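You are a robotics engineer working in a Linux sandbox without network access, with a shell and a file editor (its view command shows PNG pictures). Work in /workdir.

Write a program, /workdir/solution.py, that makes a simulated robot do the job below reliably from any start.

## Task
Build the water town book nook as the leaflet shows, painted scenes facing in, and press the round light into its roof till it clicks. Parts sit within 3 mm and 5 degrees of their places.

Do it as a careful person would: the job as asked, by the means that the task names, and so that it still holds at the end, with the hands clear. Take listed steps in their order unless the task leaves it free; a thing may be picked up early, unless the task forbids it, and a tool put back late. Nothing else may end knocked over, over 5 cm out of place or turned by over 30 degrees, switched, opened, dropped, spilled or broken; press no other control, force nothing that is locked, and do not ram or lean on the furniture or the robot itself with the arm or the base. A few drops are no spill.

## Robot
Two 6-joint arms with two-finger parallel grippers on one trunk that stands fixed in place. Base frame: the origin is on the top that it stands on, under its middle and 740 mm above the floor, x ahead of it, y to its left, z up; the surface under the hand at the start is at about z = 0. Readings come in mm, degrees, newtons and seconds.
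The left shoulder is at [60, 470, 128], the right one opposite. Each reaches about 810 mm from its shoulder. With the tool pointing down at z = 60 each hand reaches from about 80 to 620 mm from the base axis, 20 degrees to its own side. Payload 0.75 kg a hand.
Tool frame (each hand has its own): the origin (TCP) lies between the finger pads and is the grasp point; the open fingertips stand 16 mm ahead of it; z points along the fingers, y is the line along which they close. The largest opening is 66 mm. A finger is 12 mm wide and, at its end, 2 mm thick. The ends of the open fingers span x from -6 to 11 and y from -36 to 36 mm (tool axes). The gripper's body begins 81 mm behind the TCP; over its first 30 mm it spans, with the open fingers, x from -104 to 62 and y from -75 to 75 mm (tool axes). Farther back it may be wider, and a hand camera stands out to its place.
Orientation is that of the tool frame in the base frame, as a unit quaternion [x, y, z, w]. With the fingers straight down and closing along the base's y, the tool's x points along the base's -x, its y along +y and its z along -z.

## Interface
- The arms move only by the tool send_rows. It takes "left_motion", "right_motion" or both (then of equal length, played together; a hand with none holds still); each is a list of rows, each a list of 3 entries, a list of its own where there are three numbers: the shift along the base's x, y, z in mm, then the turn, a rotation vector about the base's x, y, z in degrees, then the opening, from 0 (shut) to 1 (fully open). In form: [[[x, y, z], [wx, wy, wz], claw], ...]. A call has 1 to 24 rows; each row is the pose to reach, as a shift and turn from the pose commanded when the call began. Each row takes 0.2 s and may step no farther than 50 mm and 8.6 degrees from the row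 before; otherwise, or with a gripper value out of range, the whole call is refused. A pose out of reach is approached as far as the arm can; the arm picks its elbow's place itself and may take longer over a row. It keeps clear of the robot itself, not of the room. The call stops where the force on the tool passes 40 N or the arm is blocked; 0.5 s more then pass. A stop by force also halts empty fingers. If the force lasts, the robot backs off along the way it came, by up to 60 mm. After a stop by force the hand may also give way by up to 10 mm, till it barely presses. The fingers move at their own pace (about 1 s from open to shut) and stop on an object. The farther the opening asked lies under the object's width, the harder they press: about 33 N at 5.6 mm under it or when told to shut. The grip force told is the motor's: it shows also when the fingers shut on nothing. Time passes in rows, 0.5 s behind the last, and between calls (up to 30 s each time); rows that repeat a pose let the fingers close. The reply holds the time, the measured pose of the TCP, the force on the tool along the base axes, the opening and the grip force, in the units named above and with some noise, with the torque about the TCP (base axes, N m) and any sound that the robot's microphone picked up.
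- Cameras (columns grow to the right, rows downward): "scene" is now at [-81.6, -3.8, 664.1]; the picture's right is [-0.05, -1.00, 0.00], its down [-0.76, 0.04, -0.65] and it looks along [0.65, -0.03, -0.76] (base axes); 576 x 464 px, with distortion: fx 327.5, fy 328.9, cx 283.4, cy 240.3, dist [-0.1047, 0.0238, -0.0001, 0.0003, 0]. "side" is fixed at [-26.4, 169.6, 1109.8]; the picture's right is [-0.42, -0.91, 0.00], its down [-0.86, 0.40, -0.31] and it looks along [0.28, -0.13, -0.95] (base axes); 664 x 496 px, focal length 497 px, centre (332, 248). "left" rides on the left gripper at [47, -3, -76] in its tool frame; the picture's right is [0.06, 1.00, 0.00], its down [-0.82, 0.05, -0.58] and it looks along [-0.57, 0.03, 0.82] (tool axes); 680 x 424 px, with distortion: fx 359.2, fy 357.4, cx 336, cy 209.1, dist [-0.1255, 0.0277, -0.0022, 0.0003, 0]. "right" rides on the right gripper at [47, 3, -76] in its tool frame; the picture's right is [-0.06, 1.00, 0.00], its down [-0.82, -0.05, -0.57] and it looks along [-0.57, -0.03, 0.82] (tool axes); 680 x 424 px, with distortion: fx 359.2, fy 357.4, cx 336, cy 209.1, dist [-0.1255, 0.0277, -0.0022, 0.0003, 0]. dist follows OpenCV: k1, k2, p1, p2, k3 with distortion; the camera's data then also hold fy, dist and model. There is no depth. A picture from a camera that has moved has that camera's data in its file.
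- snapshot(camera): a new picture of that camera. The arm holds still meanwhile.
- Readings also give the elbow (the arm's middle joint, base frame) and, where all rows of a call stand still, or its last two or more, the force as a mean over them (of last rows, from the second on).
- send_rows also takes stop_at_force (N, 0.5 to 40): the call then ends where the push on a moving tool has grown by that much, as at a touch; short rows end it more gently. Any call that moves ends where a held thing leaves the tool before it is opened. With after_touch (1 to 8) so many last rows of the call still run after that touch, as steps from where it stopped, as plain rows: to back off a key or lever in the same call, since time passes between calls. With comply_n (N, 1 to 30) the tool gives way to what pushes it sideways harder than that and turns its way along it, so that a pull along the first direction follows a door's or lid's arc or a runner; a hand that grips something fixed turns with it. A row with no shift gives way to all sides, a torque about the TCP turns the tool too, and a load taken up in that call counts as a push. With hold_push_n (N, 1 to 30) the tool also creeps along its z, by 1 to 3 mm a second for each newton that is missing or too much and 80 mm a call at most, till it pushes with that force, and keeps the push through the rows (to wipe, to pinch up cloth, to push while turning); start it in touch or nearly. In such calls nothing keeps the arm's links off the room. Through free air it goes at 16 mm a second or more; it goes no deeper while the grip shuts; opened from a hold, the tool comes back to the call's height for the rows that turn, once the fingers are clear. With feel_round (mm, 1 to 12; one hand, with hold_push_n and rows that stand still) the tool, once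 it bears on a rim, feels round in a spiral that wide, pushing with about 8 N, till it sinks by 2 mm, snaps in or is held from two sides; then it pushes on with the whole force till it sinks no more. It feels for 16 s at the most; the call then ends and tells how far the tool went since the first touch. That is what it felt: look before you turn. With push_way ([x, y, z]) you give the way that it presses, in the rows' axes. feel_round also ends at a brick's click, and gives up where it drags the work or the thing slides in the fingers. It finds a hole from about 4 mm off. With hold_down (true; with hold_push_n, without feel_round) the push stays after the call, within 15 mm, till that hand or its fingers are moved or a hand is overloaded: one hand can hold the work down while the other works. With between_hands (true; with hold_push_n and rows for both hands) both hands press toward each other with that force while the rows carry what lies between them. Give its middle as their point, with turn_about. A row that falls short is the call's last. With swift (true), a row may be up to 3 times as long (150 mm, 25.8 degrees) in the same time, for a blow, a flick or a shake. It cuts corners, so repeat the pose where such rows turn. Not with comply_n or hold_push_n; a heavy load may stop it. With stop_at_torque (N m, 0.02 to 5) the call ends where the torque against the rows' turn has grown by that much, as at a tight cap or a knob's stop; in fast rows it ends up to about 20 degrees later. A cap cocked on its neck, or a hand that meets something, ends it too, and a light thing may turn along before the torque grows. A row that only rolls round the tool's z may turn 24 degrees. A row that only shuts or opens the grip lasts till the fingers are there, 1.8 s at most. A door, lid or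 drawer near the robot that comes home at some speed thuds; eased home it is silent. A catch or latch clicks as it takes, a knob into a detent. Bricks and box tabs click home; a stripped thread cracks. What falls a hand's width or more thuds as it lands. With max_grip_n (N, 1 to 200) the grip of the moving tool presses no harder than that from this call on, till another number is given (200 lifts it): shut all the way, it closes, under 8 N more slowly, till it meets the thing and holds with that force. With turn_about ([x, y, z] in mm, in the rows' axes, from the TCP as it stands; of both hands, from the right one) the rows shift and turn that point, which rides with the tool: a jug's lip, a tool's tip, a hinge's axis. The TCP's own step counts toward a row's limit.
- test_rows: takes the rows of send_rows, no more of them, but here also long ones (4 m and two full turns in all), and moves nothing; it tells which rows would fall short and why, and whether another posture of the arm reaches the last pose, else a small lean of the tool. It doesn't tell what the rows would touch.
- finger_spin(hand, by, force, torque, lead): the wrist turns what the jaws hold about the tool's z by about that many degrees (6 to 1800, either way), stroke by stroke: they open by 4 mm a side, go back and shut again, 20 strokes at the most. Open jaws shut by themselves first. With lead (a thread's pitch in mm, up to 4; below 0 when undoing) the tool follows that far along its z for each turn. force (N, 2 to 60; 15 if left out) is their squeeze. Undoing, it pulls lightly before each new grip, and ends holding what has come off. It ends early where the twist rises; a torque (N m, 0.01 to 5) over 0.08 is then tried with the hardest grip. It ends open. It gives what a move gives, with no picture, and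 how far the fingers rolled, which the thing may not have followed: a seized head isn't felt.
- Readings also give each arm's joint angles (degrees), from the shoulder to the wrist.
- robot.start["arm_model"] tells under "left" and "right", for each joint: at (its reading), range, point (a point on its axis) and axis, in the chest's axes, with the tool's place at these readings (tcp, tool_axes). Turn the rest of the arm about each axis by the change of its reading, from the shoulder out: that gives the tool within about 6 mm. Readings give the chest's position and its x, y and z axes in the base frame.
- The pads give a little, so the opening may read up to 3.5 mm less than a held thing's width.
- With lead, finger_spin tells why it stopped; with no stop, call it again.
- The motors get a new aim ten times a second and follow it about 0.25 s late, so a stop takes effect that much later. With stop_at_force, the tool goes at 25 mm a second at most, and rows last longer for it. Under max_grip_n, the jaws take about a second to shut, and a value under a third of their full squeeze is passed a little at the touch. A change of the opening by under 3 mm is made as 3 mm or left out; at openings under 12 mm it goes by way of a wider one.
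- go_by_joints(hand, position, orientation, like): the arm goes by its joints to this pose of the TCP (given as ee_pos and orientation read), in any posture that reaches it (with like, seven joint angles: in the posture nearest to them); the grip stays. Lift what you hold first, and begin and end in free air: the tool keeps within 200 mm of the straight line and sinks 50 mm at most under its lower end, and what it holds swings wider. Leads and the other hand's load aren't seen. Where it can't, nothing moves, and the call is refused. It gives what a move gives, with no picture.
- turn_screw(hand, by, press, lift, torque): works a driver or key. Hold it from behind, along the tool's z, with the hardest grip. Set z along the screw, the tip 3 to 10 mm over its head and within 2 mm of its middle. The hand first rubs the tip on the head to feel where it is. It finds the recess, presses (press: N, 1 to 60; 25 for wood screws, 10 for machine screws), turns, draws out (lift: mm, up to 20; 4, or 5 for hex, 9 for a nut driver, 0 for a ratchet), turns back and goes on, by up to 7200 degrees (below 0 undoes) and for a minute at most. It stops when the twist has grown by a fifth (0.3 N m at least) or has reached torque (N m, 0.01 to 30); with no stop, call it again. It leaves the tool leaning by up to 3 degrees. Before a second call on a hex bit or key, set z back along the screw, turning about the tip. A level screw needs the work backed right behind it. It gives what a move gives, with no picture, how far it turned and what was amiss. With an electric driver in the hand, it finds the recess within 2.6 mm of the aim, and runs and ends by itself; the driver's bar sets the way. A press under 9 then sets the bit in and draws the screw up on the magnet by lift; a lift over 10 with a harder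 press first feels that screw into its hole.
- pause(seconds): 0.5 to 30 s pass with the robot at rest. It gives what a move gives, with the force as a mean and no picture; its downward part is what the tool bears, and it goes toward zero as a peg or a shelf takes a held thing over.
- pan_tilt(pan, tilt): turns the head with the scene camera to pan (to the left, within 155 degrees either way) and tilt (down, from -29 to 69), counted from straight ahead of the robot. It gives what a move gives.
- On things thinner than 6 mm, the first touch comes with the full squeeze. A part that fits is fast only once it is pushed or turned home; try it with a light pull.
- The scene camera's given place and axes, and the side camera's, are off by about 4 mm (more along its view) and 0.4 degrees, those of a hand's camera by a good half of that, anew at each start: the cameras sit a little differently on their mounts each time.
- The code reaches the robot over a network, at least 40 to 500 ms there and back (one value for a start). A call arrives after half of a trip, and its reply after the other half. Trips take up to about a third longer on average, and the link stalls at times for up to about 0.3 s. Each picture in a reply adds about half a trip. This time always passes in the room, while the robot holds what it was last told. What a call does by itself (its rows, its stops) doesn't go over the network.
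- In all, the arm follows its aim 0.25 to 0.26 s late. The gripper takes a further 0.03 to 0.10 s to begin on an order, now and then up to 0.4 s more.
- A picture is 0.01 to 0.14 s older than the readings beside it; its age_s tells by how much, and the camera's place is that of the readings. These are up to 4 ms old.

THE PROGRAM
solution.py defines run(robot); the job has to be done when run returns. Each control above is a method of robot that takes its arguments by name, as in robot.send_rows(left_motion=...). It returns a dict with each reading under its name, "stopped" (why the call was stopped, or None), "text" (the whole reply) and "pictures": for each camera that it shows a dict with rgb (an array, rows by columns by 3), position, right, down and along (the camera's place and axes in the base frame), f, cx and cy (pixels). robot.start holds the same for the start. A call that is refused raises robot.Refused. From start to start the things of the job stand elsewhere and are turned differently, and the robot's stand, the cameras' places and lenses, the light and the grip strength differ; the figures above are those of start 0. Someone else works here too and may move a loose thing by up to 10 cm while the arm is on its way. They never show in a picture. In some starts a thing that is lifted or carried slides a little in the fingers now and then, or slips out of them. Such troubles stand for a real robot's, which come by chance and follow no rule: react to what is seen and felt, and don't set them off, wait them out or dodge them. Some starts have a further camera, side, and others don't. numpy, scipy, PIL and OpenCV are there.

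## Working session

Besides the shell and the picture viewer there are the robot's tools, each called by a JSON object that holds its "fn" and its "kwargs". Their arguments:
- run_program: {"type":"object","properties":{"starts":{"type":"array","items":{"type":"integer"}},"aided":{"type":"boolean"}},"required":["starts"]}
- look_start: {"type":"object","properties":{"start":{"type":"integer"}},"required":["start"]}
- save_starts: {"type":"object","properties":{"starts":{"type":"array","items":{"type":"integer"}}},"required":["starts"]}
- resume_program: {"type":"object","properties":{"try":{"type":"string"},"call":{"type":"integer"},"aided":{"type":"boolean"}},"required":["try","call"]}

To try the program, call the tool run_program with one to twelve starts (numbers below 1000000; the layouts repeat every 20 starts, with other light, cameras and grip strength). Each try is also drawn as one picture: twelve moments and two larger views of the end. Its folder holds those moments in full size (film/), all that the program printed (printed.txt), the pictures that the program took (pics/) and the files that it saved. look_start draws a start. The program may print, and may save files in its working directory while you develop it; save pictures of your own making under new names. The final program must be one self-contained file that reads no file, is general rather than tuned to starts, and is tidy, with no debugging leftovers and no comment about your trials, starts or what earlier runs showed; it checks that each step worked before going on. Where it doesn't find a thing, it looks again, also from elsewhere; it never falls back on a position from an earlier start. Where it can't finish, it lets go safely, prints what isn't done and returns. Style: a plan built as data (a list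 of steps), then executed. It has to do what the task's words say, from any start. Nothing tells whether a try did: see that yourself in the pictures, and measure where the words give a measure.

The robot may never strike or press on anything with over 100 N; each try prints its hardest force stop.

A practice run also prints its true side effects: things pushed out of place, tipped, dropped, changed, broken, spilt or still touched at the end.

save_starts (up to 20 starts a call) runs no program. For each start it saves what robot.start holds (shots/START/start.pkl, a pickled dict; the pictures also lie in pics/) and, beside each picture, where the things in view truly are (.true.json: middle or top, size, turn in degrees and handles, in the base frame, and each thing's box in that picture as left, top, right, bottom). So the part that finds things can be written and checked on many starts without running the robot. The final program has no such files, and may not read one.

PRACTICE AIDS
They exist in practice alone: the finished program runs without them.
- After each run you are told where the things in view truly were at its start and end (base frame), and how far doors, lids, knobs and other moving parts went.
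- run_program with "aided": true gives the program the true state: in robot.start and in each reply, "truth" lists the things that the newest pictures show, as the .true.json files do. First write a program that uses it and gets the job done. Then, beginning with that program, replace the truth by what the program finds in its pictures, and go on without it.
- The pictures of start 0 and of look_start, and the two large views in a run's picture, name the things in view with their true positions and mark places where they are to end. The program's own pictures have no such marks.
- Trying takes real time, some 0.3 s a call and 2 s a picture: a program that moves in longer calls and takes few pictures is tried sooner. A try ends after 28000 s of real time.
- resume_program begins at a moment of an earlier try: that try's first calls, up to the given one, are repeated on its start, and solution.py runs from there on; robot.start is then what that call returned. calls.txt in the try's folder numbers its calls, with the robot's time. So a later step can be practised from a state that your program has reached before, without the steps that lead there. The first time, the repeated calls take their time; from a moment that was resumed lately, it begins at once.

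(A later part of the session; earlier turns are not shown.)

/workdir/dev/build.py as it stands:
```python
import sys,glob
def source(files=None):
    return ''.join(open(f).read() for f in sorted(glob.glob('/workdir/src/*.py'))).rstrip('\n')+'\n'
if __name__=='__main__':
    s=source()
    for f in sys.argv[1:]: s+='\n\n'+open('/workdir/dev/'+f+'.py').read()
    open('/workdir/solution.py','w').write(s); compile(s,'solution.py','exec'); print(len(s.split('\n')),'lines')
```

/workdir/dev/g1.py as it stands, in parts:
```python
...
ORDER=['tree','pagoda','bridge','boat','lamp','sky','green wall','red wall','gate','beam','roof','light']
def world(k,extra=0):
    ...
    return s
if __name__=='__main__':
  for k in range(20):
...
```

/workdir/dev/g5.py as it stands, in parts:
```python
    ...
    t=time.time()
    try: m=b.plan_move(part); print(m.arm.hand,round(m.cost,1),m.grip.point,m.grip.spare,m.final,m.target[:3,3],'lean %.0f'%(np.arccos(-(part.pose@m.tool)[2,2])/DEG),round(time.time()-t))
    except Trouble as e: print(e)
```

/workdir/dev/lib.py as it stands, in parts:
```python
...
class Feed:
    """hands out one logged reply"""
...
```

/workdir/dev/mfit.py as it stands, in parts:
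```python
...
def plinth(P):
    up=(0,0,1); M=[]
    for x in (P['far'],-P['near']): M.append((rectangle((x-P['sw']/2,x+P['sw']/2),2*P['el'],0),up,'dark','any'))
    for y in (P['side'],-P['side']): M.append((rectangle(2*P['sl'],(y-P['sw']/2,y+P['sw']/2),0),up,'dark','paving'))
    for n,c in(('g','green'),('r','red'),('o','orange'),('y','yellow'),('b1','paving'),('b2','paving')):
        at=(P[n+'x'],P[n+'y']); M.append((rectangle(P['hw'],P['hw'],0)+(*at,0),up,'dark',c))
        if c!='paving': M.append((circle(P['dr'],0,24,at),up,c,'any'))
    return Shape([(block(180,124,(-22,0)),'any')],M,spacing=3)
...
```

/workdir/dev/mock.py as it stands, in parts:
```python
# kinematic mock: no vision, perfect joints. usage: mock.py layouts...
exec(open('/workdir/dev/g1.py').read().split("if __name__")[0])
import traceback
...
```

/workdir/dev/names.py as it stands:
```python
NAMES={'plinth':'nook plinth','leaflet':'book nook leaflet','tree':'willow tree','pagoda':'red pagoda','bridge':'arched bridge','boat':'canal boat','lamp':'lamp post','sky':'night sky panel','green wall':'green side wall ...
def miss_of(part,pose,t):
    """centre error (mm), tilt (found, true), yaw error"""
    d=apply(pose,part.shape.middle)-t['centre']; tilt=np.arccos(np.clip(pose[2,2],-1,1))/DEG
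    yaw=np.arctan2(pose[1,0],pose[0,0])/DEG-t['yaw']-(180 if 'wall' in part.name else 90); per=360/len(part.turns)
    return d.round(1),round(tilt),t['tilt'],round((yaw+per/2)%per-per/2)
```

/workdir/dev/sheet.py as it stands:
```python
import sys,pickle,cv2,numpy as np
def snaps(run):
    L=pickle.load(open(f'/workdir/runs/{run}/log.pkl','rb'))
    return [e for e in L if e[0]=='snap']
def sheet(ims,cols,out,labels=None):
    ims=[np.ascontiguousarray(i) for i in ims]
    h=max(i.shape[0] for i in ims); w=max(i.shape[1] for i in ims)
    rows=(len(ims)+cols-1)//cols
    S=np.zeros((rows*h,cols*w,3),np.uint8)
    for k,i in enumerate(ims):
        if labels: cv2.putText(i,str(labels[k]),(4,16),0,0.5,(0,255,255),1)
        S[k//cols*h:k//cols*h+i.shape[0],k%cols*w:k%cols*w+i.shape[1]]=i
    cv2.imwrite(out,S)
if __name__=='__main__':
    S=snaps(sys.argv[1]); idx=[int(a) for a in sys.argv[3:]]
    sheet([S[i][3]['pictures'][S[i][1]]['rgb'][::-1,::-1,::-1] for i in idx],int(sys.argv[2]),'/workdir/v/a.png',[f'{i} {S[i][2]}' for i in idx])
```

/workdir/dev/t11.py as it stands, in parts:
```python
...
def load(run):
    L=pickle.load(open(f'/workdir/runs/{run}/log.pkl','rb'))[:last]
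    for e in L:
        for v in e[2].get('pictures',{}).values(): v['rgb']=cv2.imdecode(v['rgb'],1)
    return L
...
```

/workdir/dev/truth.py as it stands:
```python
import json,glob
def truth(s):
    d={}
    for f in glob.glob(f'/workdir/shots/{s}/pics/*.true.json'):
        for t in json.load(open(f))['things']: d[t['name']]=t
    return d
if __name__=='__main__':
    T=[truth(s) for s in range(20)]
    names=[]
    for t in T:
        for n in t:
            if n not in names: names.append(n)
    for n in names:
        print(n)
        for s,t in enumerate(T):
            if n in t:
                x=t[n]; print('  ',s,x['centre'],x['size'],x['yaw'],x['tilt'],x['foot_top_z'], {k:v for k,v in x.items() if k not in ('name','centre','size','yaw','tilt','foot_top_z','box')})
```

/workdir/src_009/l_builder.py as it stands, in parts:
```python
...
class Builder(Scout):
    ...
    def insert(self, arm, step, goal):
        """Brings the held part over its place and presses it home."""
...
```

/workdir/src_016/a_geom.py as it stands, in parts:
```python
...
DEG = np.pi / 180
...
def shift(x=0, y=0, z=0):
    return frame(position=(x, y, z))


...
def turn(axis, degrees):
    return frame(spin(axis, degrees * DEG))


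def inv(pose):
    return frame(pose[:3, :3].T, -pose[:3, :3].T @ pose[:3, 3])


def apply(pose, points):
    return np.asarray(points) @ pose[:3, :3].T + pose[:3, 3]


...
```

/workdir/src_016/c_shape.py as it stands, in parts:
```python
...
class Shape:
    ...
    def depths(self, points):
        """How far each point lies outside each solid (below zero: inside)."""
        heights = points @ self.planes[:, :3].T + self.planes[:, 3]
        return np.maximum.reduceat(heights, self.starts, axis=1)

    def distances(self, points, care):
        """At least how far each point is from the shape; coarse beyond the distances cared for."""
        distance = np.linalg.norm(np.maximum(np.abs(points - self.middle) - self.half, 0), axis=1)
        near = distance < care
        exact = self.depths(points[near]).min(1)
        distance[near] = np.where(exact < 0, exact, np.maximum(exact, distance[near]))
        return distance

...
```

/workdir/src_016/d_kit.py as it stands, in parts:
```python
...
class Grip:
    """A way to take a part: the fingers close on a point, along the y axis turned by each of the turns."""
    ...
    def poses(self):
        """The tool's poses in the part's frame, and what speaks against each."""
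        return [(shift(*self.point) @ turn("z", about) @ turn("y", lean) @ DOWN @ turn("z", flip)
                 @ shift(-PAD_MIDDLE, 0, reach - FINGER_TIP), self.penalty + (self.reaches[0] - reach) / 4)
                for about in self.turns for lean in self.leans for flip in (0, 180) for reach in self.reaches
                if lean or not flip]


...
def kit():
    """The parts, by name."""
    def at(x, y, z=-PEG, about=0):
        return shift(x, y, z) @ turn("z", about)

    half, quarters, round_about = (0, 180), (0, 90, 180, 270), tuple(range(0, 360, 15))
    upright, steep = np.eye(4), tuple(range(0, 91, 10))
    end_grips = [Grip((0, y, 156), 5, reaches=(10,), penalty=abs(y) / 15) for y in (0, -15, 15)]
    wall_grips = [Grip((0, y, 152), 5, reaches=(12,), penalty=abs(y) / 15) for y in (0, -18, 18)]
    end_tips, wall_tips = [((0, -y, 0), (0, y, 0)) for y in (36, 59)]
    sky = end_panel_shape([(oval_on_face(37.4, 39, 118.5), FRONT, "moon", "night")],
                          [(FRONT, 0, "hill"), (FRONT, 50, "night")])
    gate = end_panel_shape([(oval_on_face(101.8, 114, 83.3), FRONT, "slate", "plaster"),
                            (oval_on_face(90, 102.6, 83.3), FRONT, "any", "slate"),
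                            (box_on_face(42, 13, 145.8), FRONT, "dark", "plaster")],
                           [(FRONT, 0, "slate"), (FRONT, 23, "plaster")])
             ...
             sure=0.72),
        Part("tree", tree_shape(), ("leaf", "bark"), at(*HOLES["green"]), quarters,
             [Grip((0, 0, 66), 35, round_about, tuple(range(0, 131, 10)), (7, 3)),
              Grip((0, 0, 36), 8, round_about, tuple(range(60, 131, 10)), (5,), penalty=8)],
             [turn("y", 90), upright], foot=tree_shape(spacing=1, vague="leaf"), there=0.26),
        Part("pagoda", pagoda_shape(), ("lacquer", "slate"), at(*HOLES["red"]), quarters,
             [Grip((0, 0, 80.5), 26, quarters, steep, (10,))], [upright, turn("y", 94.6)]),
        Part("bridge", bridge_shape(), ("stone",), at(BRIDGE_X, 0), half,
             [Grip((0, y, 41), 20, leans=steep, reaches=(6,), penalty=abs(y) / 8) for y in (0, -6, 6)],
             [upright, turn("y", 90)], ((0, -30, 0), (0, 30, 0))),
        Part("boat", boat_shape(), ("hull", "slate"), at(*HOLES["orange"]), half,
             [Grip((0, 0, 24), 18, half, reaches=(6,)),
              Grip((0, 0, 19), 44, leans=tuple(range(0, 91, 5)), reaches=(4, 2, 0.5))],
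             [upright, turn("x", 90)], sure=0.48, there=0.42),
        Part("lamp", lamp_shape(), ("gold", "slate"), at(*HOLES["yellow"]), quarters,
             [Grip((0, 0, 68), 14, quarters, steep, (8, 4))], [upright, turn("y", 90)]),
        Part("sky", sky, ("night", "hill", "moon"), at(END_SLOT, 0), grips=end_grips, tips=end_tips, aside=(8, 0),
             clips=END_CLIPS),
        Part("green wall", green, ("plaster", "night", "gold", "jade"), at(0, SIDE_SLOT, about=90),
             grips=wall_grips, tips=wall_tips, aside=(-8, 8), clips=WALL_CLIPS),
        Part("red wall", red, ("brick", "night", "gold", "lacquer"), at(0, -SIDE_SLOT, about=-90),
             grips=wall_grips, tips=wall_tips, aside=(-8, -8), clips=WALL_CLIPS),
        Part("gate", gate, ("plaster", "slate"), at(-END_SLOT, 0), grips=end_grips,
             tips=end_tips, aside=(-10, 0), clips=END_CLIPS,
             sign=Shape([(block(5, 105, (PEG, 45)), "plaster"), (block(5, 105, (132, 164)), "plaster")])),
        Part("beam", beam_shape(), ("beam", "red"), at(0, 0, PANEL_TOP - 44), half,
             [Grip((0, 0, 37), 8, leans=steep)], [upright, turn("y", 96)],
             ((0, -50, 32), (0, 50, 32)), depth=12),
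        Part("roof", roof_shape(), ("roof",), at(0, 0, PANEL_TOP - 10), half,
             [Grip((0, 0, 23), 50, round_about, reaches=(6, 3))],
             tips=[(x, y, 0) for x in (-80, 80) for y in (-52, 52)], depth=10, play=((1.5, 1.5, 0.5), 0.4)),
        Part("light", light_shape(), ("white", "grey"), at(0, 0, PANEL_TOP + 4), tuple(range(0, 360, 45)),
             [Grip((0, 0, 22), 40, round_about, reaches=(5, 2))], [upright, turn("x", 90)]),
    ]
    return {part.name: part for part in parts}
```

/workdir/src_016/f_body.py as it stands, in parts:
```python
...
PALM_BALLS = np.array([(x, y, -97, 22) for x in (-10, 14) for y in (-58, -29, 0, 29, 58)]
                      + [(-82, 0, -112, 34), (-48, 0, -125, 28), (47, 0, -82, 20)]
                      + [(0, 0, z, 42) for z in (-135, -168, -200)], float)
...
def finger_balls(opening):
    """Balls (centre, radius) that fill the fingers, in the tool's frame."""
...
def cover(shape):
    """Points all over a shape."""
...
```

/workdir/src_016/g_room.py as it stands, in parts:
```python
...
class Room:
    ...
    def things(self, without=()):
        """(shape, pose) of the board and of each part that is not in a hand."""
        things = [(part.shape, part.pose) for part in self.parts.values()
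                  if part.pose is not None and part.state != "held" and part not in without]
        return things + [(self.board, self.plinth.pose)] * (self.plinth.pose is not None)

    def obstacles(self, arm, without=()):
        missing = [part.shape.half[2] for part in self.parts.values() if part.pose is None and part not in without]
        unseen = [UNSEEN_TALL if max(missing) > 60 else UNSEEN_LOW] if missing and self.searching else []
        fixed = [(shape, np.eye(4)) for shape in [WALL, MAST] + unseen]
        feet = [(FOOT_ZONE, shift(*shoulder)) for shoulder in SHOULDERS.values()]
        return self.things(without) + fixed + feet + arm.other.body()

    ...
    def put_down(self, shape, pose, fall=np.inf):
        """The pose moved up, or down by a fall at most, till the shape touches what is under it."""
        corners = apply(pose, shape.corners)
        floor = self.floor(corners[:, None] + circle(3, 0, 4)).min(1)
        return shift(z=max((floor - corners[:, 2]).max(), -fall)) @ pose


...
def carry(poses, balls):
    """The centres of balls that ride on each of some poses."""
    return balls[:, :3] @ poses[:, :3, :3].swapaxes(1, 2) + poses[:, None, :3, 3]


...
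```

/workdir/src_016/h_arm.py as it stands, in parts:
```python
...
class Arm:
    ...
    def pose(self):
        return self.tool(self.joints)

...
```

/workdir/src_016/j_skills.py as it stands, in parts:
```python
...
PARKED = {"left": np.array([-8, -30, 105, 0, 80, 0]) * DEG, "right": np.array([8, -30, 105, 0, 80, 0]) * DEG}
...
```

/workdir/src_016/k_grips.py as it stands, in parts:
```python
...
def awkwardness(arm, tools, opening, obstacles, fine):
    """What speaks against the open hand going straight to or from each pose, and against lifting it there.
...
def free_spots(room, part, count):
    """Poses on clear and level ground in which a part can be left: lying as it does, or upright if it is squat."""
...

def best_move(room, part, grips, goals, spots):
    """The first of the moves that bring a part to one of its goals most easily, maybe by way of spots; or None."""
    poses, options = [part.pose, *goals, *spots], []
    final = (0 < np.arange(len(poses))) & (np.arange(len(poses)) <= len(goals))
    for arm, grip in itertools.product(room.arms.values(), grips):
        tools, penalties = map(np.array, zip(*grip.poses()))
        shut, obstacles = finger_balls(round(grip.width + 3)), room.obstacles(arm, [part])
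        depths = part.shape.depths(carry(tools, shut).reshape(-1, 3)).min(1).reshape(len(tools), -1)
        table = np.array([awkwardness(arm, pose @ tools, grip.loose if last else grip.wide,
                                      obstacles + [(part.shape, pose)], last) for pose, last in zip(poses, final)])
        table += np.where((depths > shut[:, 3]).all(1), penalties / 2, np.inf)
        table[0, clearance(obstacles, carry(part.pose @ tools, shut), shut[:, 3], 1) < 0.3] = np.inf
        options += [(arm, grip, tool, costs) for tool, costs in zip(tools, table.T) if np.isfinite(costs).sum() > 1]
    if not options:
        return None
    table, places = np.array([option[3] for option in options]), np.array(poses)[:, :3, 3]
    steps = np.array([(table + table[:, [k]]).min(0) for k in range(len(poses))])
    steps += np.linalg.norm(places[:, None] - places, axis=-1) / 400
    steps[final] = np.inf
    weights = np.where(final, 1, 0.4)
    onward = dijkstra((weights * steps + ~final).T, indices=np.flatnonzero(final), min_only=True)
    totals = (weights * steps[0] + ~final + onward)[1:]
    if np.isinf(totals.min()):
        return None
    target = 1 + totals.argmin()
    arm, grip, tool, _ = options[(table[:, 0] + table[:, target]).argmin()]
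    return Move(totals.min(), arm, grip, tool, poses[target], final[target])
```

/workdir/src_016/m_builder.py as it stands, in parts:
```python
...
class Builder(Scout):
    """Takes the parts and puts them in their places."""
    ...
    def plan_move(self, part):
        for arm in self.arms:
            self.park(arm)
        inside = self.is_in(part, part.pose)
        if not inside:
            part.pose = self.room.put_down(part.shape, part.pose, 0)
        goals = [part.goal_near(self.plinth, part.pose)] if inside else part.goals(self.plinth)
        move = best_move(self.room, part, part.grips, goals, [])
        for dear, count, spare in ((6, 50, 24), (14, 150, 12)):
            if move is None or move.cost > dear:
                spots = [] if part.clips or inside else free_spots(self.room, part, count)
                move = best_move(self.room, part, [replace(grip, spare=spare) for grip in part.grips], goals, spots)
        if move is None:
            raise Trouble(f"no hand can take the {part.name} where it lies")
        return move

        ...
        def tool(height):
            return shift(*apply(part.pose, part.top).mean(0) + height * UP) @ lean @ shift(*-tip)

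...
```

View /workdir/runs/016_start409/film.png

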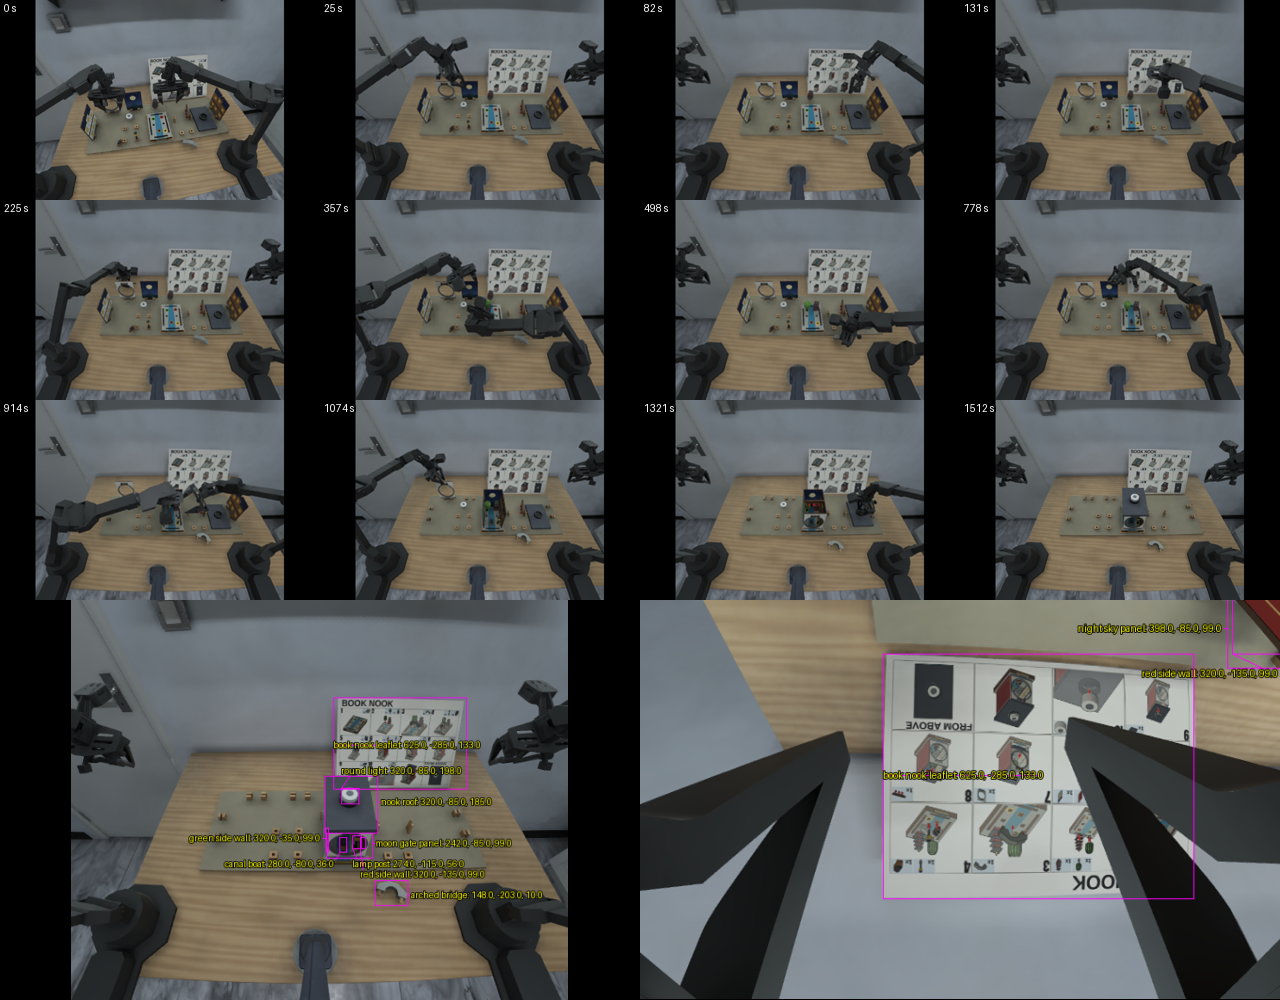

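```bash
cd /workdir && python - <<'EOF'
import sys; sys.path.insert(0,'dev'); from ed import ed
ed('src/d_kit.py',
'''             [Grip((0, y, 41), 20, leans=steep, reaches=(6,), penalty=abs(y) / 8) for y in (0, -6, 6)],
''','''             [Grip((0, y, 41), 20, leans=steep, reaches=(6,), penalty=abs(y) / 8) for y in (0, -6, 6)]
             + [Grip((3, y, 17), 24, (0,), slant, (5,), 6, 16) for y in (-28, 28)]
             + [Grip((-3, y, 17), 24, (180,), slant, (5,), 6, 16) for y in (-28, 28)],
''',
'''             [Grip((0, 0, 37), 8, leans=steep)], [upright, turn("y", 96)],
''','''             [Grip((0, 0, 37), 8, leans=steep)] + [Grip((0, y, 9), 15, half, slant, (4,), 6, 7) for y in (0, -26, 26)],
             [upright, turn("y", 96)],
''',
'''    upright, steep = np.eye(4), tuple(range(0, 91, 10))
''','''    upright, steep, slant = np.eye(4), tuple(range(0, 91, 10)), tuple(range(35, 81, 5))
''')
ed('src/m_builder.py','''[replace(grip, spare=spare) for grip in part.grips], goals, spots)''','''grips, goals, spots)''',
'''                spots = [] if part.clips or inside else free_spots(self.room, part, count)
''','''                spots = [] if part.clips or inside else free_spots(self.room, part, count)
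                grips = [replace(grip, spare=min(grip.spare, spare)) for grip in part.grips]
''')
EOF
cat > dev/g6.py <<'EOF'
# g6.py PART n: how often is there a plan for a part that has toppled near its start
exec(open('/workdir/dev/g1.py').read().split("if __name__")[0])
name=sys.argv[1]; rng=np.random.default_rng(1); ok=0; N=int(sys.argv[2])
for k in range(N):
    s=world(k%20); st=pickle.load(open(f'/workdir/shots/{k%20}/start.pkl','rb')); b=Builder(Feed(st)); b.room.searching=False
    for a in b.arms: a.read=PARKED[a.hand].copy()
    for n,p in s.room.parts.items(): b.room.parts[n].pose=p.pose; b.room.parts[n].state='loose'
    for n in ORDER[:ORDER.index(name)]: p=b.room.parts[n]; p.pose=b.plinth.pose@p.place; p.state='placed'
    part=b.room.parts[name]; b.park=lambda a:None
    if part.pose is None: continue
    c=apply(part.pose,part.shape.middle)
    for t in range(200):
        P=b.room.put_down(part.shape,shift(*(c[:2]+rng.normal(size=2)*25))@turn('z',rng.uniform(0,360))@part.rests[0 if name=='tree' else -1]@turn('z',rng.choice(part.turns))@shift(*-part.shape.middle))
        pts=apply(P,cover(part.shape))
        if all(sh.distances(apply(inv(pl),pts),30).min()>-.3 for sh,pl in b.room.things([part])): break
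    part.pose=P; t=time.time()
    try: m=b.plan_move(part); ok+=1; print(k,m.arm.hand[0],round(m.cost,1),m.grip.point,m.grip.spare,'final' if m.final else 'up' if m.target[2,2]>.9 else 'lying','lean %.0f'%(np.arccos(-m.tool[2,2])/DEG),round(time.time()-t),end=' | ')
    except Trouble as e: print(k,'NONE',apply(P,part.shape.middle).round(),end=' | ')
print('\n',name,ok,'of',N)
EOF
export OMP_NUM_THREADS=1 OPENBLAS_NUM_THREADS=1; sed -n 1,92p src/a_geom.py | grep -n "DOWN" ; (timeout 500 python dev/g6.py beam 30 > /tmp/a.txt 2>&1 &); timeout 500 python dev/g6.py bridge 30; sleep 20; cat /tmp/a.txt
```

```text
0 NONE [ 198. -152.   19.] | 1 NONE [ 250. -184.   19.] | 2 NONE [ 221. -202.   19.] | 3 NONE [ 280. -163.   19.] | 4 NONE [176. -98.  19.] | 5 NONE [ 210. -162.   19.] | 6 NONE [ 219. -206.   19.] | 7 NONE [ 187. -255.   19.] | 8 NONE [ 204. -195.   19.] | 9 NONE [ 198. -226.   19.] | 10 NONE [ 163. -160.   10.] | 11 NONE [ 193. -154.   13.] | 12 NONE [ 184. -281.   19.] | 13 NONE [ 252. -152.   19.] | 14 NONE [ 212. -158.   19.] | 15 NONE [ 179. -162.   19.] | 16 NONE [ 163. -103.   10.] | 17 NONE [ 195. -169.   19.] | 18 NONE [ 168. -148.   10.] | 19 NONE [ 296. -173.   19.] | 20 NONE [ 186. -190.   19.] | 21 NONE [ 222. -174.   19.] | 22 NONE [ 188. -199.   13.] | 23 NONE [ 294. -199.   19.] | 24 NONE [199. -94.  19.] | 25 NONE [ 192. -177.   19.] | 26 NONE [ 213. -186.   19.] | 27 NONE [ 169. -250.   10.] | 28 NONE [ 174. -178.   10.] | 29 NONE [ 176. -212.   10.] | 
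 bridge 0 of 30
```

```bash
cd /workdir && cat /tmp/a.txt; cat > /tmp/t.py <<'EOF'
exec(open('/workdir/dev/lib.py').read())
P=kit()
for name,gs in (('bridge',[Grip((x,27.5,z),25,(0,),tuple(range(35,81,5)),(r,)) for x,z,r in ((3,17,5),(3,14,5),(3,12,5),(5,14,5),(5,14,7),(0,12,4),(0,10,4))]),('beam',[Grip((0,0,z),15,(0,),tuple(range(35,81,5)),(r,)) for z,r in ((9,4),(9,2),(8,3))])):
  for g in gs:
    tools=np.array([t for t,_ in g.poses()]); shut=finger_balls(round(g.width+3))
    d=(P[name].shape.depths(carry(tools,shut).reshape(-1,3)).min(1).reshape(len(tools),-1)-shut[:,3]).min(1)
    f=finger_balls(round(g.width+12)); low=(carry(tools,f)[...,2]-f[:,3]).min(1); pl=(carry(tools,PALM_BALLS)[...,2]-PALM_BALLS[:,3]).min(1)
    print(name,g.point,g.reaches); print('  self',d.round(1)); print('  tip ',low.round(1)); print('  palm',pl.round(0))
EOF
python /tmp/t.py
```

```text
0 r 14.6 (0, 0, 9) 7 lying lean 80 8 | 1 r 19.1 (0, -26, 9) 7 lying lean 80 8 | 2 r 19.1 (0, 0, 9) 7 lying lean 80 8 | 3 r 15.2 (0, 0, 9) 7 lying lean 80 8 | 4 r 9.8 (0, -26, 9) 7 up lean 60 2 | 5 r 18.9 (0, -26, 9) 7 lying lean 80 8 | 6 r 19.1 (0, 0, 9) 7 lying lean 80 8 | 7 r 9.6 (0, 26, 9) 7 up lean 60 8 | 8 r 14.8 (0, 0, 9) 7 lying lean 80 7 | 9 r 15.5 (0, -26, 9) 7 lying lean 80 7 | 10 r 15.0 (0, 0, 9) 7 lying lean 80 8 | 11 r 14.6 (0, -26, 9) 7 lying lean 80 8 | 12 r 15.8 (0, -26, 9) 7 lying lean 75 8 | 13 NONE [ 478. -319.   16.] | 14 r 14.9 (0, 26, 9) 7 lying lean 80 8 | 15 r 15.3 (0, -26, 9) 7 lying lean 80 7 | 16 r 14.7 (0, 0, 9) 7 lying lean 80 7 | 17 r 14.7 (0, 0, 9) 7 lying lean 80 8 | 18 r 16.7 (0, 26, 9) 7 lying lean 75 8 | 19 NONE [ 418. -131.   36.] | 20 NONE [ 423. -171.   16.] | 21 r 15.2 (0, -26, 9) 7 lying lean 80 8 | 22 r 15.8 (0, -26, 9) 7 lying lean 80 7 | 23 r 18.8 (0, 26, 9)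 7 lying lean 80 7 | 24 r 10.2 (0, -26, 9) 7 up lean 60 7 | 25 r 19.0 (0, -26, 9) 7 lying lean 80 8 | 26 r 14.7 (0, 0, 9) 7 lying lean 80 7 | 27 r 13.7 (0, -26, 9) 7 lying lean 80 8 | 28 r 18.9 (0, 0, 9) 7 lying lean 80 7 | 29 r 15.0 (0, -26, 9) 7 lying lean 80 6 | 
 beam 27 of 30
bridge (3, 27.5, 17) (5,)
  self [-5.7 -5.7 -4.9 -5.4 -4.6 -5.1 -4.3 -4.7 -3.4 -3.9 -2.3 -2.7 -1.2 -1.5 -0.1 -0.4  0.8  0.6  1.1  0.9]
  tip  [ 9.9  9.9  9.7  9.8  9.7  9.7  9.7  9.7  9.7  9.7  9.8  9.8  9.9  9.9 10.1 10.1  6.1  8.8  0.2  3. ]
  palm [ 35.  48.  23.  40.  10.  31.  -3.  23. -16.  14. -29.   5. -42.  -4. -55. -13. -67. -22. -79. -30.]
bridge (3, 27.5, 14) (5,)
  self [-5.7 -5.7 -4.5 -5.4 -2.7 -3.5 -1.8 -2.3 -1.4 -1.9 -0.8 -1.4 -0.2 -0.7  0.5 -0.   1.2  0.7  1.4  1.4]
  tip  [ 6.9  6.9  6.7  6.8  6.7  6.7  6.7  6.7  6.7  6.7  6.8  6.8  6.9  6.9  7.1  7.1  3.1  5.8 -2.8  0. ]
  palm [ 32.  45.  20.  37.   7.  28.  -6.  20. -19.  11. -32.   2. -45.  -7. -58. -16. -70. -25. -82. -33.]
bridge (3, 27.5, 12) (5,)
  self [-5.7 -5.7 -4.5 -5.4 -2.7 -3.5 -1.  -1.6  0.2 -0.3  0.8  0.3  1.3  0.9  1.4  1.4  1.4  1.4  1.4  1.4]
  tip  [ 4.9  4.9  4.7  4.8  4.7  4.7  4.7  4.7  4.7  4.7  4.8  4.8  4.9  4.9  5.1  5.1  1.1  3.8 -4.8 -2. ]
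  palm [ 30.  43.  18.  35.   5.  26.  -8.  18. -21.   9. -34.   0. -47.  -9. -60. -18. -72. -27. -84. -35.]
bridge (5, 27.5, 14) (5,)
  self [-4.4 -5.3 -2.5 -3.4 -2.2 -2.7 -1.8 -2.3 -1.4 -1.9 -0.3 -0.7  0.8  0.5  1.4  1.4  1.4  1.4  1.4  1.4]
  tip  [ 6.9  6.9  6.7  6.8  6.7  6.7  6.7  6.7  6.7  6.7  6.8  6.8  6.9  6.9  7.1  7.1  3.1  5.8 -2.8  0. ]
  palm [ 32.  45.  20.  37.   7.  28.  -6.  20. -19.  11. -32.   2. -45.  -7. -58. -16. -70. -25. -82. -33.]
bridge (5, 27.5, 14) (7,)
  self [-5.6 -5.7 -3.8 -4.6 -2.1 -2.9 -0.8 -1.3 -0.5 -1.  -0.  -0.5  0.5 -0.1  1.1  0.5  1.4  1.1  1.4  1.4]
  tip  [ 5.2  5.2  5.2  5.2  5.3  5.3  5.4  5.4  5.6  5.6  5.8  5.8  6.1  6.1  6.4  6.4  2.5  5.3 -3.1 -0.3]
  palm [ 31.  43.  18.  35.   6.  27.  -7.  19. -20.  10. -33.   1. -46.  -8. -58. -17. -70. -25. -82. -34.]
bridge (0, 27.5, 12) (4,)
  self [-6.3 -6.7 -5.7 -5.7 -5.  -5.7 -3.2 -3.9 -1.5 -2.1  0.2 -0.4  1.1  0.5  1.4  1.2  1.4  1.4  1.4  1.4]
  tip  [ 5.7  5.7  5.5  5.5  5.4  5.4  5.3  5.3  5.3  5.3  5.3  5.3  5.3  5.4  5.4  5.5  1.3  4.1 -4.6 -1.8]
  palm [ 31.  44.  19.  36.   6.  27.  -7.  18. -20.  10. -33.   1. -46.  -8. -59. -17. -72. -26. -84. -35.]
bridge (0, 27.5, 10) (4,)
  self [-6.3 -6.7 -5.  -5.5 -4.4 -5.  -3.2 -3.9 -1.5 -2.1  0.2 -0.4  1.4  1.2  1.4  1.4  1.4  1.4  1.4  1.4]
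  tip  [ 3.7  3.7  3.5  3.5  3.4  3.4  3.3  3.3  3.3  3.3  3.3  3.3  3.3  3.4  3.4  3.5 -0.7  2.1 -6.6 -3.8]
  palm [ 29.  42.  17.  34.   4.  25.  -9.  16. -22.   8. -35.  -1. -48. -10. -61. -19. -74. -28. -86. -37.]
beam (0, 0, 9) (4,)
  self [-2.8 -3.7 -2.5 -3.  -2.1 -2.6 -0.9 -1.4  0.4 -0.1  1.4  1.2  1.5  1.5  1.5  1.5  1.5  1.5  1.5  1.5]
  tip  [ 2.7  2.7  2.5  2.5  2.4  2.4  2.3  2.3  2.3  2.3  2.3  2.3  2.3  2.4  2.4  2.5 -1.7  1.1 -7.6 -4.8]
  palm [ 28.  41.  16.  33.   3.  24. -10.  15. -23.   7. -36.  -2. -49. -11. -62. -20. -75. -29. -87. -38.]
beam (0, 0, 9) (2,)
  self [-3.9 -4.5 -2.3 -2.9 -0.8 -1.4  0.6  0.1  1.5  1.5  1.6  1.6  1.6  1.6  1.5  1.5  1.4  1.4  1.4  1.4]
  tip  [ 4.3  4.3  4.   4.1  3.8  3.8  3.6  3.6  3.4  3.5  3.3  3.3  3.2  3.2  3.1  3.1 -1.2  1.6 -7.3 -4.5]
  palm [ 30.  42.  17.  34.   4.  26.  -9.  17. -22.   8. -35.  -1. -49. -11. -61. -20. -74. -29. -87. -38.]
beam (0, 0, 8) (3,)
  self [-2.6 -3.1 -2.3 -2.8 -1.5 -2.1 -0.1 -0.6  1.2  0.8  1.7  1.7  1.7  1.7  1.6  1.7  1.6  1.6  1.5  1.5]
  tip  [ 2.5  2.5  2.3  2.3  2.1  2.1  2.   2.   1.9  1.9  1.8  1.8  1.8  1.8  1.8  1.8 -2.4  0.3 -8.4 -5.6]
  palm [ 28.  40.  15.  32.   2.  24. -11.  15. -24.   6. -37.  -3. -50. -12. -63. -21. -75. -30. -88. -39.]
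```

```bash
cd /workdir && cat dev/e3.py; echo ----; cat dev/e4.py; echo ---; cat dev/build.py; sed -n 1,92p src/a_geom.py | sed -n 1,30p
```

```text
@recorded
def run(robot):
    b = Builder(robot); robot.note = b.room.arms
    for a in b.arms: a.restart()
    b.arms[1].follow(np.array([b.arms[1].joints, b.arms[1].joints])); b.room.parts = {}
    b.park(b.arms[1]); a = b.arms[0]; out = []
    def put(tag, aims):
        a.send(aims); out.append((tag, aims[-1], a.read.copy(), robot.clock, np.array(a.angles)))
    for tool in (shift(330, 30, 260) @ turn('z', -50) @ turn('y', -25) @ DOWN, shift(330, 250, 230) @ turn('z', 40) @ DOWN):
        q = a.solve(tool); a.take_route(np.array([a.joints, q])); c = a.aimed(q, 0)
        for s in np.r_[np.arange(1, 2.6, .25), np.arange(2.5, -2.6, -.25), np.arange(-2.5, 2.6, .25)]: put('sweep', [c + s * FRICTION] * 3)
        for k in range(8): a.wait(1.5); out.append(('creep', c + 2.5 * FRICTION, a.read.copy(), robot.clock, np.array(a.angles)))
        for hold, amps in ((2, (2, 1.7, 1.45, 1.25, 1.05, .85, .7, .55)), (1, 2.6 * .92 ** np.arange(20)), (3, (1.8, 1.5, 1.25, 1, .8, .6))):
            for k in range(10):
                d = c + RNG.uniform(-1, 1, 6) * FRICTION * 1.5
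                put('dither%d' % hold, [d + s * (-1) ** i * FRICTION for i, s in enumerate(amps) for _ in range(hold)] + [d] * 2)
            a.wait(5); out.append(('after%d' % hold, d, a.read.copy(), robot.clock, np.array(a.angles)))
    pickle.dump(out, open('out.pkl', 'wb'))
----
def run(robot):
    import pickle, re
    s = Scout(robot); out = []
    arm = s.room.arms['left']; arm.restart(); s.park(arm)
    rng = np.random.default_rng(1); sh = SHOULDERS['left']; q0 = solve_joints(sh, arm.aim); shown = 0
    while len(out) < 900:
        w = rng.uniform(-100, 20) * DEG; z = rng.uniform(10, 260) if rng.random() < .6 else rng.uniform(10, 60)
        R = turn('z', rng.uniform(-180, 180)) @ turn('y', rng.uniform(0, 75)) @ DOWN @ turn('z', rng.uniform(-180, 180))
        a, b = [shift(sh[0] + r * np.cos(w), sh[1] + r * np.sin(w), z) @ R for r in (380, 70)]
        qa = solve_joints(sh, a)
        if joint_room(qa) < 3: continue
        poses = list(chain(sh, np.linspace(q0, qa, 9)[1:])[3]) + [b]
        rows = [[(p[:3, 3] - arm.aim[:3, 3]).tolist(), Rotation.from_matrix(p[:3, :3] @ arm.aim[:3, :3].T).as_rotvec(degrees=True).tolist(), 1.0] for p in poses]
        try: t = robot.test_rows(left_motion=rows)['text']
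        except robot.Refused as e: t = 'REFUSED ' + str(e)
        if shown < 3: print(t[-500:]); shown += 1
        out.append((a, b, t))
    pickle.dump(out, open('self.pkl', 'wb'))
---
import sys,glob
def source(files=None):
    return ''.join(open(f).read() for f in sorted(glob.glob('/workdir/src/*.py'))).rstrip('\n')+'\n'
if __name__=='__main__':
    s=source()
    for f in sys.argv[1:]: s+='\n\n'+open('/workdir/dev/'+f+'.py').read()
    open('/workdir/solution.py','w').write(s); compile(s,'solution.py','exec'); print(len(s.split('\n')),'lines')
"""Builds the water town book nook. Lengths are in mm, poses are 4 x 4 matrices."""
import contextlib
import functools
import itertools
from dataclasses import dataclass, field, replace

import cv2
import numpy as np
from scipy.linalg import block_diag
from scipy.ndimage import maximum_filter
from scipy.sparse.csgraph import dijkstra
from scipy.spatial import ConvexHull
from scipy.spatial.transform import Rotation

DEG = np.pi / 180
HANDS = ("left", "right")
OTHER = {"left": "right", "right": "left"}
RNG = np.random.default_rng(1)


class Trouble(Exception):
    """A step did not work."""


# ------------------------------------------------------------------ poses

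def frame(rotation=np.eye(3), position=(0, 0, 0)):
    pose = np.eye(4)
    pose[:3, :3] = rotation
    pose[:3, 3] = position
```

```bash
cd /workdir && python - <<'EOF'
import sys; sys.path.insert(0,'dev'); from ed import ed
ed('src/d_kit.py',
'''             + [Grip((3, y, 17), 24, (0,), slant, (5,), 6, 16) for y in (-28, 28)]
             + [Grip((-3, y, 17), 24, (180,), slant, (5,), 6, 16) for y in (-28, 28)],
''','''             + [Grip((0, y, z), 25, half, leans, (0,), 4, 16) for y in (-27.5, 27.5)
                for z, leans in ((9, (52, 56, 60)), (15, (80, 90, 100)))],
''',
'''[Grip((0, y, 9), 15, half, slant, (4,), 6, 7) for y in (0, -26, 26)],''','''
             + [Grip((0, y, 9), 15, half, (50, 54, 58, 75, 90, 105), (2,), 4, 7) for y in (0, -26, 26)],''',
'''leans=steep)] + \n''','''leans=steep)]\n''',
'''    upright, steep, slant = np.eye(4), tuple(range(0, 91, 10)), tuple(range(35, 81, 5))
''','''    upright, steep = np.eye(4), tuple(range(0, 91, 10))
''')
EOF
grep -n '"beam", beam_shape' -A4 src/d_kit.py
export OMP_NUM_THREADS=1 OPENBLAS_NUM_THREADS=1;  (timeout 500 python dev/g6.py beam 30 > /tmp/a.txt 2>&1 &); timeout 500 python dev/g6.py bridge 30; sleep 20; cat /tmp/a.txt
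```

```text
306:        Part("beam", beam_shape(), ("beam", "red"), at(0, 0, PANEL_TOP - 44), half,
307-             [Grip((0, 0, 37), 8, leans=steep)]
308-             + [Grip((0, y, 9), 15, half, (50, 54, 58, 75, 90, 105), (2,), 4, 7) for y in (0, -26, 26)],
309-             [upright, turn("y", 96)],
310-             ((0, -50, 32), (0, 50, 32)), depth=12),
0 r 6.8 (0, -27.5, 9) 12 up lean 60 5 | 1 r 12.5 (0, 27.5, 15) 12 lying lean 90 4 | 2 r 12.2 (0, 27.5, 15) 16 lying lean 100 2 | 3 r 12.5 (0, -27.5, 15) 12 lying lean 90 4 | 4 r 8.6 (0, -27.5, 9) 16 up lean 60 2 | 5 r 12.5 (0, 27.5, 15) 12 lying lean 100 5 | 6 r 12.5 (0, 27.5, 15) 12 lying lean 100 6 | 7 NONE [ 187. -255.   19.] | 8 NONE [ 204. -195.   19.] | 9 NONE [ 198. -226.   19.] | 10 r 12.2 (0, 27.5, 15) 16 lying lean 90 2 | 11 NONE [ 193. -154.   13.] | 12 r 12.3 (0, 27.5, 15) 12 lying lean 90 6 | 13 NONE [ 252. -152.   19.] | 14 r 12.3 (0, 27.5, 15) 12 lying lean 90 5 | 15 NONE [ 179. -162.   19.] | 16 NONE [ 163. -103.   10.] | 17 NONE [ 195. -169.   19.] | 18 l 9.5 (0, -27.5, 9) 12 up lean 60 5 | 19 r 10.0 (0, -27.5, 15) 12 lying lean 90 6 | 20 r 12.8 (0, -27.5, 15) 12 lying lean 90 5 | 21 r 12.3 (0, 27.5, 15) 12 lying lean 90 5 | 22 r 12.5 (0, 27.5, 15) 12 lying lean 90 5 | 23 r 12.8 (0, -27.5, 15) 16 lying lean 90 2 | 24 NONE [199. -94.  19.] | 25 l 9.3 (0, -27.5, 9) 16 up lean 60 2 | 26 r 12.8 (0, 27.5, 15) 12 lying lean 90 5 | 27 r 12.7 (0, 27.5, 15) 12 lying lean 90 5 | 28 NONE [ 174. -178.   10.] | 29 r 12.6 (0, 27.5, 15) 16 lying lean 90 2 | 
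 bridge 20 of 30
0 r 12.2 (0, 0, 9) 7 lying lean 90 1 | 1 r 13.2 (0, 26, 9) 7 lying lean 105 1 | 2 r 11.5 (0, -26, 9) 7 lying lean 90 1 | 3 r 11.7 (0, 26, 9) 7 lying lean 90 1 | 4 r 8.8 (0, -26, 9) 7 up lean 54 1 | 5 r 11.2 (0, -26, 9) 7 lying lean 90 1 | 6 r 8.2 (0, 0, 9) 7 up lean 54 1 | 7 r 8.8 (0, 0, 9) 7 up lean 58 1 | 8 r 9.7 (0, -26, 9) 7 up lean 54 1 | 9 r 7.8 (0, 26, 9) 7 up lean 58 1 | 10 r 7.6 (0, 0, 9) 7 up lean 54 5 | 11 r 10.0 (0, -26, 9) 7 up lean 58 1 | 12 r 11.1 (0, 26, 9) 7 lying lean 90 1 | 13 r 8.0 (0, 26, 9) 7 up lean 54 1 | 14 r 11.8 (0, -26, 9) 7 lying lean 90 1 | 15 r 8.7 (0, 26, 9) 7 up lean 54 1 | 16 r 8.8 (0, 0, 9) 7 up lean 54 1 | 17 r 11.7 (0, -26, 9) 7 lying lean 105 1 | 18 r 12.8 (0, 26, 9) 7 lying lean 90 1 | 19 r 13.2 (0, 26, 9) 7 lying lean 105 5 | 20 r 12.5 (0, 0, 9) 7 lying lean 90 1 | 21 r 7.9 (0, 26, 9) 7 up lean 54 1 | 22 r 11.4 (0, -26, 9) 7 lying lean 90 1 | 23 r 11.8 (0, 0, 9) 7 lying lean 90 1 | 24 r 8.9 (0, 0, 9) 7 up lean 58 1 | 25 r 9.6 (0, -26, 9) 7 up lean 58 1 | 26 r 9.3 (0, -26, 9) 7 up lean 58 1 | 27 r 12.9 (0, -26, 9) 7 lying lean 90 1 | 28 r 11.9 (0, 26, 9) 7 lying lean 90 1 | 29 r 11.3 (0, -26, 9) 7 lying lean 90 4 | 
 beam 30 of 30
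```

```bash
cd /workdir && python - <<'EOF'
s=open('dev/g6.py').read()
s=s.replace("    except Trouble as e: print(k,'NONE',apply(P,part.shape.middle).round(),end=' | ')",
"""    except Trouble as e:
        picks=sum(np.isfinite(awkwardness(a,part.pose@np.array([t for t,_ in g.poses()]),g.width+12,b.room.obstacles(a),False)).sum() for a in b.arms for g in part.grips)
        again=0
        for _ in range(3):
            try: b.plan_move(part); again+=1
            except Trouble: pass
        print(k,'NONE',apply(P,part.shape.middle).round(),'picks',picks,'again',again,end=' | ')""")
open('dev/g6.py','w').write(s)
EOF
export OMP_NUM_THREADS=1 OPENBLAS_NUM_THREADS=1;  (for p in pagoda lamp light; do timeout 500 python dev/g6.py $p 20; done > /tmp/a.txt 2>&1 &); timeout 500 python dev/g6.py bridge 30; sleep 20; cat /tmp/a.txt
```

```text
0 r 6.8 (0, -27.5, 9) 12 up lean 60 6 | 1 r 12.5 (0, 27.5, 15) 12 lying lean 90 5 | 2 r 12.2 (0, 27.5, 15) 16 lying lean 100 2 | 3 r 12.5 (0, -27.5, 15) 12 lying lean 90 4 | 4 r 8.6 (0, -27.5, 9) 16 up lean 60 2 | 5 r 12.5 (0, 27.5, 15) 12 lying lean 100 5 | 6 r 12.5 (0, 27.5, 15) 12 lying lean 100 5 | 7 NONE [ 187. -255.   19.] picks 18 again 3 | 8 r 7.5 (0, 27.5, 9) 12 up lean 60 5 | 9 NONE [ 198. -226.   19.] picks 11 again 1 | 10 r 12.3 (0, -27.5, 15) 12 lying lean 90 4 | 11 NONE [ 193. -154.   13.] picks 24 again 2 | 12 r 12.5 (0, 27.5, 15) 12 lying lean 90 5 | 13 NONE [ 252. -152.   19.] picks 0 again 0 | 14 NONE [ 212. -158.   19.] picks 20 again 3 | 15 NONE [ 179. -162.   19.] picks 10 again 2 | 16 NONE [ 163. -103.   10.] picks 28 again 2 | 17 NONE [ 195. -169.   19.] picks 26 again 0 | 18 l 9.9 (0, -27.5, 9) 16 up lean 60 1 | 19 NONE [ 296. -173.   19.] picks 12 again 1 | 20 NONE [ 186. -190.   19.] picks 26 again 3 | 21 r 12.5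 (0, 27.5, 15) 12 lying lean 90 5 | 22 r 12.4 (0, 27.5, 15) 12 lying lean 100 6 | 23 r 16.4 (0, -27.5, 15) 12 lying lean 90 4 | 24 NONE [199. -94.  19.] picks 28 again 3 | 25 l 9.7 (0, -27.5, 9) 12 up lean 60 4 | 26 NONE [ 213. -186.   19.] picks 20 again 1 | 27 r 7.2 (0, -27.5, 9) 16 up lean 60 2 | 28 NONE [ 174. -178.   10.] picks 18 again 0 | 29 NONE [ 176. -212.   10.] picks 22 again 2 | 
 bridge 16 of 30
0 NONE [384. 136.  24.] picks 0 again 0 | 1 NONE [415. 282.  24.] picks 0 again 0 | 2 r 5.2 (0, 0, 80.5) 12 final lean 40 2 | 3 NONE [396.  83.  24.] picks 0 again 0 | 4 l 6.2 (0, 0, 80.5) 24 final lean 60 1 | 5 NONE [401. 146.  24.] picks 0 again 0 | 6 l 7.5 (0, 0, 80.5) 24 lying lean 90 1 | 7 NONE [307. 296.  24.] picks 0 again 0 | 8 NONE [359. 180.  24.] picks 0 again 0 | 9 r 7.4 (0, 0, 80.5) 24 lying lean 90 0 | 10 r 6.3 (0, 0, 80.5) 12 final lean 50 2 | 11 NONE [420. 168.  24.] picks 0 again 0 | 12 r 4.2 (0, 0, 80.5) 24 final lean 60 0 | 13 NONE [347. 131.  24.] picks 0 again 0 | 14 l 7.8 (0, 0, 80.5) 24 final lean 80 1 | 15 NONE [549. 238.  15.] picks 0 again 0 | 16 l 7.2 (0, 0, 80.5) 24 lying lean 90 1 | 17 NONE [317.  18.  46.] picks 0 again 0 | 18 NONE [506.  -2.  24.] picks 0 again 0 | 19 NONE [410. 107.  24.] picks 0 again 0 | 
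 pagoda 8 of 20
0 l 9.1 (0, 0, 68) 24 lying lean 90 1 | 1 l 9.2 (0, 0, 68) 24 lying lean 90 1 | 2 l 6.6 (0, 0, 68) 24 final lean 70 1 | 3 l 6.6 (0, 0, 68) 24 final lean 70 1 | 4 l 8.1 (0, 0, 68) 24 final lean 70 1 | 5 l 9.3 (0, 0, 68) 24 lying lean 90 1 | 6 l 7.6 (0, 0, 68) 12 final lean 80 2 | 7 l 6.4 (0, 0, 68) 24 final lean 70 1 | 8 l 6.4 (0, 0, 68) 24 final lean 70 1 | 9 l 6.6 (0, 0, 68) 24 final lean 70 1 | 10 l 6.8 (0, 0, 68) 24 final lean 70 1 | 11 l 6.7 (0, 0, 68) 24 final lean 70 1 | 12 l 7.4 (0, 0, 68) 24 final lean 80 1 | 13 l 4.2 (0, 0, 68) 24 final lean 40 0 | 14 l 7.2 (0, 0, 68) 24 final lean 80 1 | 15 NONE [250. 121.  16.] picks 0 again 0 | 16 l 8.1 (0, 0, 68) 24 final lean 70 1 | 17 l 6.5 (0, 0, 68) 24 final lean 70 1 | 18 l 6.6 (0, 0, 68) 24 final lean 70 1 | 19 l 6.5 (0, 0, 68) 24 final lean 70 1 | 
 lamp 19 of 20
0 l 5.8 (0, 0, 22) 24 final lean 60 1 | 1 l 5.2 (0, 0, 22) 24 final lean 40 1 | 2 l 5.0 (0, 0, 22) 24 final lean 40 1 | 3 l 5.7 (0, 0, 22) 24 final lean 70 1 | 4 l 5.4 (0, 0, 22) 24 final lean 50 1 | 5 l 5.4 (0, 0, 22) 24 final lean 60 1 | 6 l 5.8 (0, 0, 22) 24 final lean 60 1 | 7 l 5.7 (0, 0, 22) 24 final lean 60 1 | 8 l 5.1 (0, 0, 22) 24 final lean 50 1 | 9 l 5.1 (0, 0, 22) 24 final lean 50 1 | 10 l 5.2 (0, 0, 22) 24 final lean 50 1 | 11 l 5.2 (0, 0, 22) 24 final lean 50 1 | 12 l 5.4 (0, 0, 22) 24 final lean 50 1 | 13 l 5.5 (0, 0, 22) 24 final lean 60 1 | 14 l 6.5 (0, 0, 22) 12 final lean 70 22 | 15 l 5.0 (0, 0, 22) 24 final lean 50 1 | 16 l 4.9 (0, 0, 22) 24 final lean 50 1 | 17 l 5.5 (0, 0, 22) 24 final lean 60 1 | 18 l 5.8 (0, 0, 22) 24 final lean 70 1 | 19 l 5.4 (0, 0, 22) 24 final lean 50 1 | 
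 light 20 of 20
```

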